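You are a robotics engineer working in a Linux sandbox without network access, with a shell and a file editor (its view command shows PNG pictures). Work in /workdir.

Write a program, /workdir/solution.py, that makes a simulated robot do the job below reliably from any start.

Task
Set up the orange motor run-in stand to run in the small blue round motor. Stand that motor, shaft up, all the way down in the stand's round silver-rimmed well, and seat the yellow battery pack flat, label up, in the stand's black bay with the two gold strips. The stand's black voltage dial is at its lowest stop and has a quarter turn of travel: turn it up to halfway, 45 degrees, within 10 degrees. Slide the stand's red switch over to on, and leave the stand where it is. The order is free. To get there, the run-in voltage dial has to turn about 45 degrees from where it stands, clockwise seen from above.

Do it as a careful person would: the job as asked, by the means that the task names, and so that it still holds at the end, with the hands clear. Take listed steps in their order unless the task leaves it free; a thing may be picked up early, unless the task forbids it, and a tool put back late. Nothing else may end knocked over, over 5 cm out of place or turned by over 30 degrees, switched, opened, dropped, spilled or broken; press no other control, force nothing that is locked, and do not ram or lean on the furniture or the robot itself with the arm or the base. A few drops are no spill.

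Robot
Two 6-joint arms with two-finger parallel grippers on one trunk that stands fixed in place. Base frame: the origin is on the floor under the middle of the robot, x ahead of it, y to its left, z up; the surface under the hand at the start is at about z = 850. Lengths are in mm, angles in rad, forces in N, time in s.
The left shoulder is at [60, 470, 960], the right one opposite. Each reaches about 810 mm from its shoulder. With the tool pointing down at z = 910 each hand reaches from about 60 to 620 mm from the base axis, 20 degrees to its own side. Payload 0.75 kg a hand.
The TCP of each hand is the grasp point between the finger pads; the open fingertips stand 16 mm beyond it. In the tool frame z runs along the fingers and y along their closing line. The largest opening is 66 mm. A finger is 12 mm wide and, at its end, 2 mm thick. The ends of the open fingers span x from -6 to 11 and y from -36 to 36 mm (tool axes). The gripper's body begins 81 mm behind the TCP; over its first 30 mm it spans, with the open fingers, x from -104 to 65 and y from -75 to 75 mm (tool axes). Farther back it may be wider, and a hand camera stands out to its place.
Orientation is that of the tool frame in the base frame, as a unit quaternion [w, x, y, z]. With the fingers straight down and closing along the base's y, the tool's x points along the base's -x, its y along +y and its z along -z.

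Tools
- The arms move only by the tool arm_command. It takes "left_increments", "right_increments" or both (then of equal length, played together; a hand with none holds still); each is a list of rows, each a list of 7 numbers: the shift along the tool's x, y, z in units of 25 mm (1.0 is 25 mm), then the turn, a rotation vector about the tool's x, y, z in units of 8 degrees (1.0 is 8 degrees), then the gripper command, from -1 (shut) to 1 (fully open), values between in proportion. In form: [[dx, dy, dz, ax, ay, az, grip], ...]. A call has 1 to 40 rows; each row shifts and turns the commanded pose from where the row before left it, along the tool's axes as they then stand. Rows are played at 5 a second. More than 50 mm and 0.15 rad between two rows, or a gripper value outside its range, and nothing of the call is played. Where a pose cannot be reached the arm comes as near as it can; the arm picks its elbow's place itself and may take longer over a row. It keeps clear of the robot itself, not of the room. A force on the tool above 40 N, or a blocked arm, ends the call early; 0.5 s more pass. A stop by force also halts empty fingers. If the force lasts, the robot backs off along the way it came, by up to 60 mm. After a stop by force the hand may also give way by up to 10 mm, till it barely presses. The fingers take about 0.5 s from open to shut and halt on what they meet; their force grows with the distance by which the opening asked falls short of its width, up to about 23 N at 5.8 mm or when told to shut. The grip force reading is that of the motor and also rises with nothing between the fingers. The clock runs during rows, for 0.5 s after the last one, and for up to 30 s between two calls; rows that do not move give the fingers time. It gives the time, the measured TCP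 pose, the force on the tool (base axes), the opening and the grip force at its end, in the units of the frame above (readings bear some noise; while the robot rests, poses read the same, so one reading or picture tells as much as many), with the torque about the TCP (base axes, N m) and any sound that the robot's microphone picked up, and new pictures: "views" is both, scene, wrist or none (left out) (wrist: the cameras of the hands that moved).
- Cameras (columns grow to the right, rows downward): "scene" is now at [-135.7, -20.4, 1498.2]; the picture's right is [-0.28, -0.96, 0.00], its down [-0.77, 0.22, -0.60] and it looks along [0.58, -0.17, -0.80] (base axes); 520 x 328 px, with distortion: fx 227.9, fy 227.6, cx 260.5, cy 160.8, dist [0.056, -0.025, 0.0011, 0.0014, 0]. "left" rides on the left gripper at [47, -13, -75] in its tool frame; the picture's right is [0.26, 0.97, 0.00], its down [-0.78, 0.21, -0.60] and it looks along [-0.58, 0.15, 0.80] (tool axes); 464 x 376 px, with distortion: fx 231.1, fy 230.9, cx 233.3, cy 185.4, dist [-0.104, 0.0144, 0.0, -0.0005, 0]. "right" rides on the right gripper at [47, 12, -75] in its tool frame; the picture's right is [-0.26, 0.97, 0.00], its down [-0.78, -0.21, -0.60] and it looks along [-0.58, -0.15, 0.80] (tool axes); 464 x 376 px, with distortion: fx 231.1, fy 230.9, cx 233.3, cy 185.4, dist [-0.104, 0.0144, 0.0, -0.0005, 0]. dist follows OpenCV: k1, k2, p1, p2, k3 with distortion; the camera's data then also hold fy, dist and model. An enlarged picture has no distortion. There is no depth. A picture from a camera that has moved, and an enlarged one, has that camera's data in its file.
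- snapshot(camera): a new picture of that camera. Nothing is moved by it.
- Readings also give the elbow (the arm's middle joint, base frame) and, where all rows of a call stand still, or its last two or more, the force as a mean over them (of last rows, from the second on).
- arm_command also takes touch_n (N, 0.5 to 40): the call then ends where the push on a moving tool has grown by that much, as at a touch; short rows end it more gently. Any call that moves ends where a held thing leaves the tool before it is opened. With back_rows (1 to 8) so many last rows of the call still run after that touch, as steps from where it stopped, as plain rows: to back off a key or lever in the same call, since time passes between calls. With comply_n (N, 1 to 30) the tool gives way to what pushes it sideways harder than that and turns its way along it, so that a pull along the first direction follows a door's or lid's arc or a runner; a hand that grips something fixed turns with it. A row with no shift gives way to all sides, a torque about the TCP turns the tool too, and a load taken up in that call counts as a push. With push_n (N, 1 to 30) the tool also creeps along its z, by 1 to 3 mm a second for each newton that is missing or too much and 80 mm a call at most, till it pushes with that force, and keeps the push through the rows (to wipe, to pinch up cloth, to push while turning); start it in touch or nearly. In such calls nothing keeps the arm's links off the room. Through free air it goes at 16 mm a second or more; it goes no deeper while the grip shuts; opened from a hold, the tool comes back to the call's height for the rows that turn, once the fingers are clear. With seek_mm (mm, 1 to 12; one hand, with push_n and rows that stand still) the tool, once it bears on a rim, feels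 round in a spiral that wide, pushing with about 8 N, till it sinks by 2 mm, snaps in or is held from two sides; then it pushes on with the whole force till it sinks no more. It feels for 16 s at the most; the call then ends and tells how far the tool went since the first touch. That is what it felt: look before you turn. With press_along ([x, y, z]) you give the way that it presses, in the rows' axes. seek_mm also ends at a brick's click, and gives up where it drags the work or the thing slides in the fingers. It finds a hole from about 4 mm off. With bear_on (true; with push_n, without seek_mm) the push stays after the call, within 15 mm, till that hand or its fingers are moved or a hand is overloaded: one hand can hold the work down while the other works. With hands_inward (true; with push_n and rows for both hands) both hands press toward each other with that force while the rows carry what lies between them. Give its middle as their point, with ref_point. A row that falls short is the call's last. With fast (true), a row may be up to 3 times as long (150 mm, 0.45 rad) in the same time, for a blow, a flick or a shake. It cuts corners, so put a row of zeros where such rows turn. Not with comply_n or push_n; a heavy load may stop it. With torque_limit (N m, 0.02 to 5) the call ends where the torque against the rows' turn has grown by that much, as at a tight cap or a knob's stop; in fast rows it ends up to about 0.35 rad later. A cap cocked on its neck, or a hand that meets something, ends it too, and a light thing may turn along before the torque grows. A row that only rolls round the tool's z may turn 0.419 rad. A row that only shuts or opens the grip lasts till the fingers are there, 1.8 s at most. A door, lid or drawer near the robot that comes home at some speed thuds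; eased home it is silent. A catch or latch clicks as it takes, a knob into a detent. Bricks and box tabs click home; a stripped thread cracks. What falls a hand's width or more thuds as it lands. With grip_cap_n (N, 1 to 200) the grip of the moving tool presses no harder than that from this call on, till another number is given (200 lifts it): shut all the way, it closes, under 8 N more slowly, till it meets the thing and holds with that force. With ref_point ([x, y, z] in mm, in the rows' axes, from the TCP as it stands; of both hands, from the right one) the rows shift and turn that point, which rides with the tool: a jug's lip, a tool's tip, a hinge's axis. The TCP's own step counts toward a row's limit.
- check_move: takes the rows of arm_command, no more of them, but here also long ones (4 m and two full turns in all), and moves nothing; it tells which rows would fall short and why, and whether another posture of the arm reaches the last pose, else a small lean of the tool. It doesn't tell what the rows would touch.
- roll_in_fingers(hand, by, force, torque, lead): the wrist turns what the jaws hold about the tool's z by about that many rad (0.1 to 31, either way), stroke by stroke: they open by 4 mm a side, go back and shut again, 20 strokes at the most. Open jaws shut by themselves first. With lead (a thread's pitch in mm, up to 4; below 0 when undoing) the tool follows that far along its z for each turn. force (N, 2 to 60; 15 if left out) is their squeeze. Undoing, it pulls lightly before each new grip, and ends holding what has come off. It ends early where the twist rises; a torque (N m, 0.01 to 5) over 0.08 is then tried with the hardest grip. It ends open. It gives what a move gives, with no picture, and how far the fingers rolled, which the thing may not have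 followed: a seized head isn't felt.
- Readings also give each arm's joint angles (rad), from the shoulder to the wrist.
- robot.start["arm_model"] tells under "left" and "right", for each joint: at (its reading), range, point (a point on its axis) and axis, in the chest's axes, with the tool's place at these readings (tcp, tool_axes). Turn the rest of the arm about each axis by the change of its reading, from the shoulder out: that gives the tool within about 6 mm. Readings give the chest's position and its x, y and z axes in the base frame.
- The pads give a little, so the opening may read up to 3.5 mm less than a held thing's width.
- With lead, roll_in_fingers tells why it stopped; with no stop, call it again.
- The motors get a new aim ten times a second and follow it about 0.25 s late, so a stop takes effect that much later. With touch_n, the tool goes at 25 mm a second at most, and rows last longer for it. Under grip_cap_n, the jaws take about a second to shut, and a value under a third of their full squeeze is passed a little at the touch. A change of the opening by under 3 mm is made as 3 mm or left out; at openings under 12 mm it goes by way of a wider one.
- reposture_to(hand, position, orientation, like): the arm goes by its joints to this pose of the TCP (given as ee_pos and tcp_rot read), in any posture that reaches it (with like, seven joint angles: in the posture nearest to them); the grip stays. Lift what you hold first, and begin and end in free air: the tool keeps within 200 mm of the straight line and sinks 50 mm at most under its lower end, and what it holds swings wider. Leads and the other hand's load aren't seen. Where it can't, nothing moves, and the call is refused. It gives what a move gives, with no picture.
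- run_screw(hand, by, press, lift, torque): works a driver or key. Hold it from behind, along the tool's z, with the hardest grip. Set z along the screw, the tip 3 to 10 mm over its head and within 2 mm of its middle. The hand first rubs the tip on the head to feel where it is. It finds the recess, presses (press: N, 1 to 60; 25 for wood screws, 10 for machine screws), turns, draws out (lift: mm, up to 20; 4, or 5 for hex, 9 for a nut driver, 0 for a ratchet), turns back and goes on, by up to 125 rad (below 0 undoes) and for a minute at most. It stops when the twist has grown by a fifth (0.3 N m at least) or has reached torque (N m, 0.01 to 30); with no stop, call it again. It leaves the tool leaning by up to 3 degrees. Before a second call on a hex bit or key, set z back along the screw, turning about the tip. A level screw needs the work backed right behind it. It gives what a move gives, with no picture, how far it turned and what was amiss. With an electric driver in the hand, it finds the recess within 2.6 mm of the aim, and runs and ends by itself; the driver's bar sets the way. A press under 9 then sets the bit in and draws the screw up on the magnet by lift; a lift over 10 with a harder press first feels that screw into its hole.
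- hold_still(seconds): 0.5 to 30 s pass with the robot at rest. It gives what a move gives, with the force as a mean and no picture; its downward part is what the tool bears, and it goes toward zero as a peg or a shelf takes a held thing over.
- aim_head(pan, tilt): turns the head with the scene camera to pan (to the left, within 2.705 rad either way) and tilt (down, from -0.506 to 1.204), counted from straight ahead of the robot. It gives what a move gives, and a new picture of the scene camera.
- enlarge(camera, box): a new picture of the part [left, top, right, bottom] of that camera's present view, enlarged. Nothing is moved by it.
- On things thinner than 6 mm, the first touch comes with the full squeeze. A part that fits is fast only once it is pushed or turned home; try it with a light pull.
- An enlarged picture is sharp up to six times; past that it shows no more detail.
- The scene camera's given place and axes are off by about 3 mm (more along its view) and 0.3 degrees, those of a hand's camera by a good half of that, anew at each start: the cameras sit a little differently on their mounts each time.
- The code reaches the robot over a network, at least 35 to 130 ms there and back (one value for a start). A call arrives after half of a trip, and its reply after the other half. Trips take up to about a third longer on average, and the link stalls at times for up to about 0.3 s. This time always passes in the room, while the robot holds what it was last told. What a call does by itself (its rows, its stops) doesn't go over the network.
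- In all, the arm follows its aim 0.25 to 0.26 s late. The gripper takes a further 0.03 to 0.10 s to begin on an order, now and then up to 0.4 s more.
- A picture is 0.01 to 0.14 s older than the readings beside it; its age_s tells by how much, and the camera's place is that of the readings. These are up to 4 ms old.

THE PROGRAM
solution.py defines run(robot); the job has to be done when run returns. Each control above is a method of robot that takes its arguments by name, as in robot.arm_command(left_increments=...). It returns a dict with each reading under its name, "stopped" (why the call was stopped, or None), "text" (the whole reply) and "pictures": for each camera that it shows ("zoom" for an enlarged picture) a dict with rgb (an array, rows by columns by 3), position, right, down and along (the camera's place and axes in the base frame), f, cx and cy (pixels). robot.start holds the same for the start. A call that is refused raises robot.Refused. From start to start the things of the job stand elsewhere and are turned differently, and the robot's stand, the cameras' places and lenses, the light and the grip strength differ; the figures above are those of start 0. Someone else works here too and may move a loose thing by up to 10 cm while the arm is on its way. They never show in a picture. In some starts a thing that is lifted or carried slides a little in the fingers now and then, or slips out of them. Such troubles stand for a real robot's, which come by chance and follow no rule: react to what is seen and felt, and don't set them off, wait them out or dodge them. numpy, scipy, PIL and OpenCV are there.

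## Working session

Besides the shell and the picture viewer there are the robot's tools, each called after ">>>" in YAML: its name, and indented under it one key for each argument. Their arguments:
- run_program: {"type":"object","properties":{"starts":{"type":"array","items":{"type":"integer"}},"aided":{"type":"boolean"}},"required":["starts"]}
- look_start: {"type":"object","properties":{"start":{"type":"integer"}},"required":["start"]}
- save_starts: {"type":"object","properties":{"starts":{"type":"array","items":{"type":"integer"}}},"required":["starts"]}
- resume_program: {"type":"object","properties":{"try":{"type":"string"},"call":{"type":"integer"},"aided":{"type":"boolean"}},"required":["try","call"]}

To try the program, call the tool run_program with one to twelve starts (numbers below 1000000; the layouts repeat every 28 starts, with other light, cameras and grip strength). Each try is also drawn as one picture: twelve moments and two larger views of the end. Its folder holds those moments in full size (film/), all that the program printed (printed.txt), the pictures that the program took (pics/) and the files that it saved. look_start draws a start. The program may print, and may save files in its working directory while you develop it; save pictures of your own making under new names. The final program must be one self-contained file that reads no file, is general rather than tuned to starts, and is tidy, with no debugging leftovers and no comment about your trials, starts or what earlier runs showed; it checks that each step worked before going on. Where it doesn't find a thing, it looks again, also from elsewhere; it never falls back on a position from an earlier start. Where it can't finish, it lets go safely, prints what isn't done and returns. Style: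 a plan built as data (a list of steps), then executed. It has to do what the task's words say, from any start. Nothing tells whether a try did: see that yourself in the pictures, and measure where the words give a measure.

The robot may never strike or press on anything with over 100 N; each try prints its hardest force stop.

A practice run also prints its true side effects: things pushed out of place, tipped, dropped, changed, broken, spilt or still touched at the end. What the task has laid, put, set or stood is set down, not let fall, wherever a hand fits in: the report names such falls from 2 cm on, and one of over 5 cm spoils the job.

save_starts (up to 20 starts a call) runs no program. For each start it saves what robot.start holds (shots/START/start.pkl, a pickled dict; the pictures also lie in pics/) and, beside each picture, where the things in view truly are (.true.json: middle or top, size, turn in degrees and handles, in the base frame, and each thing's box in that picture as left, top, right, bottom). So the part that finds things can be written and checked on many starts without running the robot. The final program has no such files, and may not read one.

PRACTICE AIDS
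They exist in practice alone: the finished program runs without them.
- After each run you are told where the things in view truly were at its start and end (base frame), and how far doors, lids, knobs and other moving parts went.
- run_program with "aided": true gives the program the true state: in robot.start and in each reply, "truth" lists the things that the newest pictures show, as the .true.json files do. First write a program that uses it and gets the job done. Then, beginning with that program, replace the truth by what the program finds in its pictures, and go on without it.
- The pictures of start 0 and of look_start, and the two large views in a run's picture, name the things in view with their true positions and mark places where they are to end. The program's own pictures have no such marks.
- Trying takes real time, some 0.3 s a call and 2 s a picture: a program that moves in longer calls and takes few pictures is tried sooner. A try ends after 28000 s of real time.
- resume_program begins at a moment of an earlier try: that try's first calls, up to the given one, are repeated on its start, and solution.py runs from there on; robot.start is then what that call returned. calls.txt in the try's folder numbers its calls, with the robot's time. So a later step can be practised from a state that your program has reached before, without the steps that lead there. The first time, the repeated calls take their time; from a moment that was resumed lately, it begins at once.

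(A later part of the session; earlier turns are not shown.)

```bash
cd /workdir && cat src/d_job.py
```

```text
# ---------------------------------------------------------------- choosing how to hold and carry

LEANS = (-40, -35, -30, -20, -10, 0, 10, 20, 25, 30, 35, 40)
SLANTS = [np.eye(4)] + [turn(axis, angle) for axis in "xy" for angle in (-15, 15)]
RELAY_SPOTS = [(x, -112, 0) for x in (-100, -50, 0, 50, 100)] + [(x, y, 0) for x in (-135, 135) for y in (-55, 10)]
HOVER, CARRY_HEIGHT = 70.0, 95.0

# `grasp` is the tool's pose in the frame of the thing; the fingers shut from `opening` to `width`.
Hold = namedtuple("Hold", "cost arm grasp opening width")
Carry = namedtuple("Carry", "cost hold goal")


class Planner:
    """Weighs tool poses by reach, view and room, given the stand's pose and points on everything in the way.

    It shuns tool poses like the `failed` ones, so that a new try differs from those before it.
    """

    def __init__(self, arms, stand, obstacles, failed):
        self.arms, self.stand, self.obstacles, self.failed = arms, stand, obstacles, failed

    def effort(self, hold, T):
        """The cost of a hold on something at T."""
        arm, tool = hold.arm, T @ hold.grasp
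        if abs(tool[2, 1]) > 0.4 or tool[2, 2] > -0.5:
            return np.inf
        cost = ((np.degrees(np.arctan2(-tool[2, 0], -tool[2, 2])) - 18) / 22) ** 4
        cost += max(map(arm.strain, (tool, tool @ shift(z=-HOVER), shift(z=55) @ tool)))
        if cost == np.inf:
            return cost
        if STAND.under(self.stand, tool[:3, 3], 10):
            cost += (np.degrees(angle_between(tool[:3, 1], -self.stand[:3, 0])) / 35) ** 2
        cost += sum(2 for old in self.failed if norm((old - tool)[:3, 3]) < HOVER + 20 and apart(old, tool)[1] < 7)
        room = clearance(tool, hold.opening, hold.width, self.obstacles)
        return np.inf if room < 2 else cost + (max(12 - room, 0) / 6) ** 2

    def holds(self, thing, T):
        """The ways to take a thing at T, the easiest first. By the stand they may be higher up and less wide open."""
        rest = thing.face_down(T)
        x, y, z = apply(rest, thing.grip_point)
        headings = range(0, 360, 90 if not thing.round else 15 if tilt(rest) < 1 else 180)
        manners = product((0, 5), (26, 9)) if STAND.under(self.stand, T[:3, 3], 45) else [(0, 26)]
        holds = []
        for direction, lean, (up, spare) in product(headings, LEANS, manners):
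            grasp = inv(rest) @ shift(x, y, max(z, 12) + up) @ fingers_at(direction, lean)
            width = np.ptp(thing.solid @ grasp[:3, 1])
            for arm in self.arms:
                hold = Hold(0, arm, grasp, min(width + spare, Arm.WIDEST), width)
                holds.append(hold._replace(cost=self.effort(hold, T) + (width > 40) + up / 2 + 4 * (spare < 20)))
        return sorted((hold for hold in holds if hold.cost < np.inf), key=lambda hold: hold.cost)

    def cheapest(self, holds, goals):
        """The easiest carry with one of the holds to one of the goals, which are pairs of a pose and a cost."""
        best = Carry(np.inf, None, None)
        for hold, (goal, cost) in product(holds, goals):
            if hold.cost + cost < best.cost:
                total = hold.cost + cost + self.effort(hold, shift(z=9 * STAND.under(self.stand, goal[:3, 3])) @ goal)
                if total < best.cost:
                    best = Carry(total, hold, goal)
        return best

    def free_spots(self, more=()):
        spots = [shift(x, y, TABLE) for x, y, _ in [*apply(self.stand, RELAY_SPOTS), *more]]
        return [spot for spot in spots if norm(self.obstacles[:, :2] - spot[:2, 3], axis=1).min() > 42]

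    def righting(self, thing, T, spots):
        """The easiest carry that leaves a thing more nearly upright. It may be let go aslant, to settle by itself."""
        rests = [thing.on_ground(slant @ face) for face, slant in product(thing.faces, SLANTS)
                 if tilt(face) < tilt(thing.face_down(T)) - 45]
        return self.cheapest(self.holds(thing, T), [(spot @ heading @ rest, tilt(rest) / 10)
                                                    for spot, heading, rest in product(spots, HEADINGS[::2], rests)])

    def next_carry(self, thing, T):
        """Straight to the seat, or upright first, if that is easy; else to a spot on the table from where it is."""
        holds, spots = self.holds(thing, T), self.free_spots([T[:3, 3]])
        places = [spot @ heading @ thing.face_down(T) for spot, heading in product(spots, HEADINGS)]
        relays = []
        if tilt(thing.face_down(T)) < 1:
            seats = [self.stand @ thing.seat @ spin for spin in thing.spins]
            best = self.cheapest(holds, [(seat, 0) for seat in seats])
            if best.cost > 7:
                seating = [hold for seat in seats for hold in self.holds(thing, shift(z=9) @ seat)[:4]]
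                relays = [(place, 5 + self.cheapest(seating, [(place, 0)]).cost) for place in places]
        else:
            best = self.righting(thing, T, spots)
            if best.cost == np.inf:
                relays = [(place, self.righting(thing, place, spots[:3]).cost) for place in places[:72:3]]
        best = min(best, self.cheapest(holds, sorted(relays, key=lambda relay: relay[1])), key=lambda carry: carry.cost)
        if best.cost == np.inf:
            raise Trouble(f"no hand can take the {thing.name} as it lies")
        return best

    def hold_on_stand(self, point, directions, opening, sweep=0.0):
        """The easiest hold round a point of the stand that can also be turned by `sweep` about it."""
        holds = []
        for arm, direction, lean in product(self.arms, directions, range(15, 45, 5)):
            ends = [Hold(0, arm, shift(*point) @ fingers_at(direction + turned, lean), opening, opening)
                    for turned in (0, sweep)]
            holds.append(ends[0]._replace(cost=sum(self.effort(end, shift(z=9) @ self.stand) for end in ends)))
        hold = min(holds, key=lambda hold: hold.cost)
        if hold.cost == np.inf:
            raise Trouble("no hand can get at that part of the stand")
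        return hold


# ---------------------------------------------------------------- the job

class Job:
    def __init__(self, robot):
        self.robot = robot
        self.head = Camera(robot, "scene")
        self.arms = [Arm(robot, side) for side in ("left", "right")]
        self.stand = None
        self.seated = set()
        self.clutter = []
        self.failed = []

    # Finding things

    def park(self, but=None):
        for arm in self.arms:
            if arm is not but:
                arm.park()

    def lookouts(self):
        """Yields cameras with a new picture of the table: the head turned a few ways, then each hand."""
        self.park()
        for pan, down in ((0.0, 0.9), (0.4, 0.8), (-0.4, 0.8)):
            self.head.look(self.robot.aim_head(pan=pan, tilt=down))
            yield self.head
        for arm in self.arms:
            x, y, _ = arm.points[1]
            arm.travel(shift(x + 370, y * 0.25, TABLE + 170) @ fingers_at(-50 * np.sign(y), 25), 170)
            arm.stand = None
            arm.look()
            yield arm
            arm.park()

    def within_reach(self, place):
        return any(place[0] > arm.points[1][0] and norm(place - arm.points[1]) < 760 for arm in self.arms)

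    def supports(self, view, thing, pixels):
        """Where a thing that shows at the pixels may rest: on the table or, if it is a part, on top of the stand."""
        low, high = (view.on_level(pixels.mean(0), level + thing.height / 2)[0] - (0, 0, thing.height / 2)
                     for level in (TABLE, TABLE + STAND.PLATE))
        if thing is STAND:
            return [low]
        return [low] * (not STAND.under(self.stand, low, -15)) + [high] * STAND.under(self.stand, high, 20)

    def sighting(self, camera, thing, place, half):
        """The best sighting of a thing in a close-up of a place. A part that doesn't lie flat may lean on the stand."""
        view = camera.close_up(place, half, thing)
        spots = [(spot, pixels) for middle, pixels in view.patches(thing.colour, place[2], *thing.patch_area)
                 if norm(middle - place) < 0.7 * half for spot in self.supports(view, thing, pixels)]
        sightings = [recognise(view, thing, thing.rests, *spot, camera.DOUBT) for spot in spots]
        if thing is not STAND and best_of(sightings).score < 0.62:
            leaning = [recognise(view, thing, thing.leanings, spot, pixels, (10, 5, 12, 15))
                       for spot, pixels in spots if STAND.under(self.stand, spot, 30)]
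            sightings += [sighting for sighting in leaning if sighting.score > 0.62]
        return best_of(sightings)

    def find_stand(self):
        for camera in self.lookouts():
            patches = camera.view.patches(STAND.colour, TABLE + STAND.PLATE, *STAND.patch_area)
            for place, _ in sorted(patches, key=lambda patch: np.ptp(patch[1], axis=0).max()):
                score, T = self.sighting(camera, STAND, place, 100) if self.within_reach(place) else (0.0, None)
                if score > 0.5:
                    self.stand = camera.stand = T
                    return camera
        raise Trouble("the stand wasn't found")

    def survey(self, camera, thing):
        """The best sighting of a loose thing on the table, and points on the other coloured things there."""
        views = [camera.close_up(self.stand[:3, 3] * [1, 0, 1] + [-20, y, 0], 210) for y in (230, -230)]
        places = [place for view in views
                  for place, _ in view.patches(thing.colour, TABLE + thing.height / 2, *thing.patch_area)]
        places = [place for k, place in enumerate(places)
                  if self.within_reach(place) and all(norm(place - other) > 20 for other in places[:k])]
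        best = best_of([])
        for place in sorted(places, key=lambda place: STAND.under(self.stand, place, 10)):
            if best.score < 0.78:
                best = best_of([best, self.sighting(camera, thing, place, 60)])
        middle = apply(best.pose, (0, 0, thing.height / 2))
        return best, [point for view in views for _, pixels in view.patches("any", TABLE, 40, np.inf)
                      for point in view.on_level(pixels[::5], TABLE + 10) + (0, 0, 10)
                      if norm(point - middle) > thing.radius + 18 and not STAND.under(self.stand, point, 30)]

    def find(self, thing):
        """The pose of a loose thing. Unless it is seen clearly, it is also looked for from elsewhere."""
        surveys = []
        for camera in self.lookouts():
            surveys.append(self.survey(camera, thing))
            (score, T), self.clutter = max(surveys, key=lambda survey: survey[0].score)
            if score > thing.unmistakable:
                break
        if score < thing.unmistakable - 0.12:
            raise Trouble(f"the {thing.name} wasn't found")
        return T

    def planner(self):
        seated = [apply(self.stand @ thing.seat, thing.solid) for thing in self.seated]
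        obstacles = np.vstack([apply(self.stand, STAND.surface), *seated, *self.clutter])
        return Planner(self.arms, self.stand, obstacles, self.failed)

    def see_stand(self, camera, covers=()):
        """Finds the stand in the camera's latest picture, where `covers` hide some of it."""
        first = camera.stand is None
        guess = self.stand if first else camera.stand
        seated = [apply(guess @ thing.seat, thing.solid) for thing in self.seated]
        camera.view.blind = camera.blind() + seated + list(covers)
        camera.stand = track(camera.view, STAND, guess, (15, 15, 5, 5) if first else (3, 3, 1, 1))
        return camera.stand

    def see(self, camera, thing, guess, loose):
        """A loose thing's pose from a close-up."""
        view = camera.close_up(apply(guess, (0, 0, thing.height / 2)), thing.radius + 18, thing)
        return track(view, thing, guess, loose)

    def see_load(self, arm):
        """Looks at what the hand holds, which may have slid in the fingers; gives its pose."""
        thing, hold = arm.load
        if arm.width < hold.width - 5:
            raise Trouble(f"the {thing.name} has slipped out of the fingers")
        arm.look()
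        T = self.see(arm, thing, arm.tool @ inv(hold.grasp), (3, 3, 4, 4))
        arm.load = thing, hold._replace(grasp=inv(T) @ arm.tool)
        return T

    # Moving things

    def hover(self, hold, T):
        arm = hold.arm
        self.park(but=arm)
        arm.opening, arm.stand = hold.opening, None
        arm.travel(T @ hold.grasp @ shift(z=-HOVER), CARRY_HEIGHT)
        arm.look()
        return arm

    def close_in(self, arm, grasp, measure, tolerance):
        """Brings the tool to a grasp along its own axis; `measure` gives the frame of the grasp from a new look."""
        target = measure() @ grasp
        for gap in (36, 16, 5, 0):
            for _ in range(3):
                aim = target @ shift(z=-gap)
                arm.move(aim if apart(aim, arm.tool)[1] > 1.5 else pose(arm.tool[:3, :3], aim[:3, 3]), 7)
                arm.look()
                target = measure() @ grasp
                off = (inv(target) @ arm.tool)[:3, 3] + (0, 0, gap)
                miss = max(norm(off[:2]) - gap / 8, abs(off[2]) - gap / 3)
                if miss < tolerance:
                    break
            if miss > tolerance + 3:
                raise Trouble("the hand doesn't settle where it should")

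    def approach(self, thing):
        """Brings a hand over a thing; chooses anew while the hand's camera shows it to lie otherwise than thought."""
        T = self.find(thing)
        for looks in range(4):
            carry = self.planner().next_carry(thing, T)
            arm, expected = self.hover(carry.hold, T), T
            if STAND.under(self.stand, T[:3, 3], 10):
                self.see_stand(arm, [apply(T, thing.solid)])
            score, T = self.sighting(arm, thing, apply(T, (0, 0, thing.height / 2)), 70)
            T = self.see(arm, thing, T if score > 0.4 and looks < 3 else expected, (8, 8, 8, 15))
            T = thing.nearest_alike(T, expected)
            distance, angle = apart(T, expected)
            if distance < 25 and angle < 14:
                return T, carry
        raise Trouble(f"it isn't clear how the {thing.name} lies")

    def pick(self, thing, T, hold):
        arm, seen = hold.arm, T

        def measure():
            nonlocal seen
            seen = self.see(arm, thing, seen, (8, 8, 3, 6))
            if apart(seen, T)[1] > 20:
                raise Trouble(f"the {thing.name} no longer lies as it was seen")
            return seen

        self.close_in(arm, hold.grasp, measure, 2.0)
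        grasp = inv(seen) @ arm.tool
        arm.grip(0)
        if abs(arm.width - hold.width + 1) > 4:
            raise Trouble(f"the fingers missed the {thing.name}")
        arm.load = thing, hold._replace(grasp=grasp @ shift(y=apply(inv(grasp), (0, 0, thing.height / 2))[1]))
        arm.move(shift(z=30) @ arm.tool, 6)
        if apart(arm.tool @ inv(grasp), self.see_load(arm))[0] > 8:
            arm.lower(30)
            self.release(arm)
            raise Trouble(f"the {thing.name} has slid too far in the fingers")

    def offset(self, arm, goal):
        """The pose of the load in the frame of its goal on the stand."""
        T = self.see_load(arm)
        stand = self.see_stand(arm, [apply(T, arm.load[0].solid)])
        return inv(stand @ goal) @ T

    def steer(self, arm, goal, off, height):
        """Moves the load from an offset to a height over its goal and gives the new offset."""
        thing, hold = arm.load
        straight = apart(off, np.eye(4))[1] < (1.5 if height > thing.seat_depth + 10 else 3.5)
        target = arm.stand @ goal @ pose(off[:3, :3] if straight else None, (0, 0, height)) @ hold.grasp
        if arm.strain(target) == np.inf or target[2, 2] > -0.5:
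            raise Trouble(f"the {thing.name} has turned too far in the fingers")
        arm.move(target, 4)
        return self.offset(arm, goal)

    def insert(self, arm, goal):
        """Lowers the load into its seat in short downward strokes, which the arm follows best."""
        thing, hold = arm.load
        rim = thing.seat_depth
        arm.stand = None
        arm.travel(self.stand @ goal @ shift(z=rim + 40) @ hold.grasp, CARRY_HEIGHT)
        off = self.offset(arm, goal)
        for attempt in range(5):
            off = self.steer(arm, goal, off, rim + 23)
            for gap in (15, 9, 4, 1.5):
                if off[2, 3] > rim + gap + 1.5:
                    off = self.steer(arm, goal, off, rim + gap)
                if rim - 1.5 < off[2, 3] < rim + 6.5 and norm(off[:2, 3]) < thing.play + 0.2 * attempt:
                    off = self.steer(arm, goal, off, rim - 4)
                    break
            if off[2, 3] < rim - 1.5:
                return self.seat(arm, goal, off)
        raise Trouble(f"the {thing.name} doesn't go into its seat")

    def seat(self, arm, goal, off):
        """Lets the load down in its seat as far as the fingertips stay clear of the rim, and lets go."""
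        for _ in range(2):
            thing, hold = arm.load
            fingertips = apply(hold.grasp, box(0, 0, 6, 0, 16))[:, 2].min()
            lowest = max(thing.seat_depth + 3 - fingertips, 0)
            if off[2, 3] > lowest + 2:
                off = self.steer(arm, goal, off, lowest)
        arm.open_up(by=5)
        arm.move(shift(z=6) @ arm.tool, 4)
        self.release(arm)

    def put_down(self, arm, goal):
        arm.travel(shift(z=12) @ goal @ arm.load[1].grasp, CARRY_HEIGHT)
        arm.lower(24)
        self.release(arm)

    def release(self, arm):
        arm.open_up()
        arm.move(arm.tool @ shift(z=-HOVER), 7)

    def let_go(self):
        """After trouble: what is still held is set down on the table, and the hands draw back."""
        self.failed += [arm.tool for arm in self.arms if not arm.parked]
        for arm in self.arms:
            if arm.load and arm.width > arm.load[1].width - 5:
                planner = self.planner()
                goals = [(shift(z=20) @ spot @ heading, 0) for spot in planner.free_spots() for heading in HEADINGS]
                _, hold, goal = planner.cheapest([arm.load[1]], goals)
                if hold:
                    arm.travel(goal @ hold.grasp, CARRY_HEIGHT)
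                arm.lower(arm.tool[2, 3] - TABLE)
            if not arm.parked:
                arm.open_up()
                arm.park()
        self.stand = None

    # The steps; each gives the arm whose camera is left looking at the result

    def install(self, thing):
        self.seated.discard(thing)
        for _ in range(5):
            T, (_, hold, goal) = self.approach(thing)
            arm = hold.arm
            if arm.stand is None or not thing.is_seated(arm, T):
                self.pick(thing, T, hold)
                if not STAND.under(self.stand, goal[:3, 3]):
                    self.put_down(arm, goal)
                    continue
                self.insert(arm, inv(self.stand) @ goal)
            self.seated.add(thing)
            return arm
        raise Trouble(f"the {thing.name} didn't get to its seat")

    def set_dial(self):
        hold = self.planner().hold_on_stand((*STAND.DIAL, 38.5), range(45, 181, 15), 44, -45)
        arm = self.hover(hold, self.stand)
        self.see_stand(arm)
        for _ in range(3):
            way = STAND.HALFWAY - self.pointer(arm)
            if abs(way) < 3:
                break
            grasp = shift(*STAND.DIAL) @ turn("z", -22.5 - way / 2) @ inv(shift(*STAND.DIAL)) @ hold.grasp
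            self.close_in(arm, grasp, lambda: self.see_stand(arm), 1.6)
            arm.grip(0, 14)
            if arm.width < 15:
                raise Trouble("the fingers missed the dial")
            pivot, start = arm.stand @ shift(*STAND.DIAL), arm.tool
            arm.follow(lambda share: pivot @ turn("z", share * way) @ inv(pivot) @ start, 9)
            self.release(arm)
            arm.look()
            self.see_stand(arm)
        return arm

    def switch_on(self):
        """The open fingers are centred just past the on position; as they shut, one of them slides the switch."""
        x, y = STAND.SWITCH
        hold = self.planner().hold_on_stand((x + STAND.TRAVEL, y, 35.5), [90], 36)
        arm = self.hover(hold, self.stand)
        self.see_stand(arm)
        for beyond in (1.0, 2.5, 4.0):
            if self.slider(arm) > STAND.TRAVEL - 0.9:
                break
            self.close_in(arm, shift(beyond) @ hold.grasp, lambda: self.see_stand(arm), 1.4)
            arm.grip(0, 14)
            self.release(arm)
            arm.look()
            self.see_stand(arm)
        return arm

    # The checks; each needs the stand's pose from the camera's latest picture

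    def pointer(self, camera):
        return STAND.pointer(camera.close_up(apply(camera.stand, (*STAND.DIAL, 42)), 30), camera.stand)

    def slider(self, camera):
        return STAND.slider(camera.close_up(apply(camera.stand, (*STAND.SWITCH, 30)), 30), camera.stand)

    def is_seated(self, camera, thing):
        return thing.is_seated(camera, self.see(camera, thing, camera.stand @ thing.seat, (1.5, 8, 6, 15)))

    def dial_is_halfway(self, camera):
        return abs(self.pointer(camera) - STAND.HALFWAY) < 7

    def switch_is_on(self, camera):
        return self.slider(camera) > STAND.TRAVEL - 1.5


# ---------------------------------------------------------------- the plan

Step = namedtuple("Step", "goal do check arguments", defaults=((),))

PLAN = [
    Step("the battery pack lies in the bay", Job.install, Job.is_seated, (PACK,)),
    Step("the motor stands in the well", Job.install, Job.is_seated, (MOTOR,)),
    Step("the dial is at halfway", Job.set_dial, Job.dial_is_halfway),
    Step("the switch is on", Job.switch_on, Job.switch_is_on),
]
TRIES = 6


def carry_out(job, step):
    """Does a step and tells whether the hand's camera confirms it; after trouble it lets go and begins anew."""
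    job.failed.clear()
    for _ in range(TRIES):
        try:
            if job.stand is None:
                job.find_stand()
            arm = step.do(job, *step.arguments)
            arm.look()
            job.see_stand(arm)
            if step.check(job, arm, *step.arguments):
                return True
            raise Trouble("the check failed")
        except (Trouble, job.robot.Refused) as trouble:
            print(f"Trouble before {step.goal}: {trouble}")
        try:
            job.let_go()
        except (Trouble, job.robot.Refused) as trouble:
            print(f"Trouble in letting go: {trouble}")
    return False


def in_doubt(job):
    """The steps that can't be seen to hold with the hands clear."""
    doubtful, camera = [], None
    for step in PLAN:
        try:
            camera = camera or job.find_stand()
            if not step.check(job, camera, *step.arguments):
                doubtful.append(step)
        except (Trouble, job.robot.Refused):
            doubtful.append(step)
    return doubtful


def run(robot):
    job = Job(robot)
    for step in PLAN:
        carry_out(job, step)
    undone = [step for step in in_doubt(job) if not carry_out(job, step)]
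    try:
        job.park()
    except (Trouble, robot.Refused) as trouble:
        print(f"Trouble in drawing back: {trouble}")
    for step in PLAN:
        print(f"{'Not done' if step in undone else 'Done'}: {step.goal}.")
```

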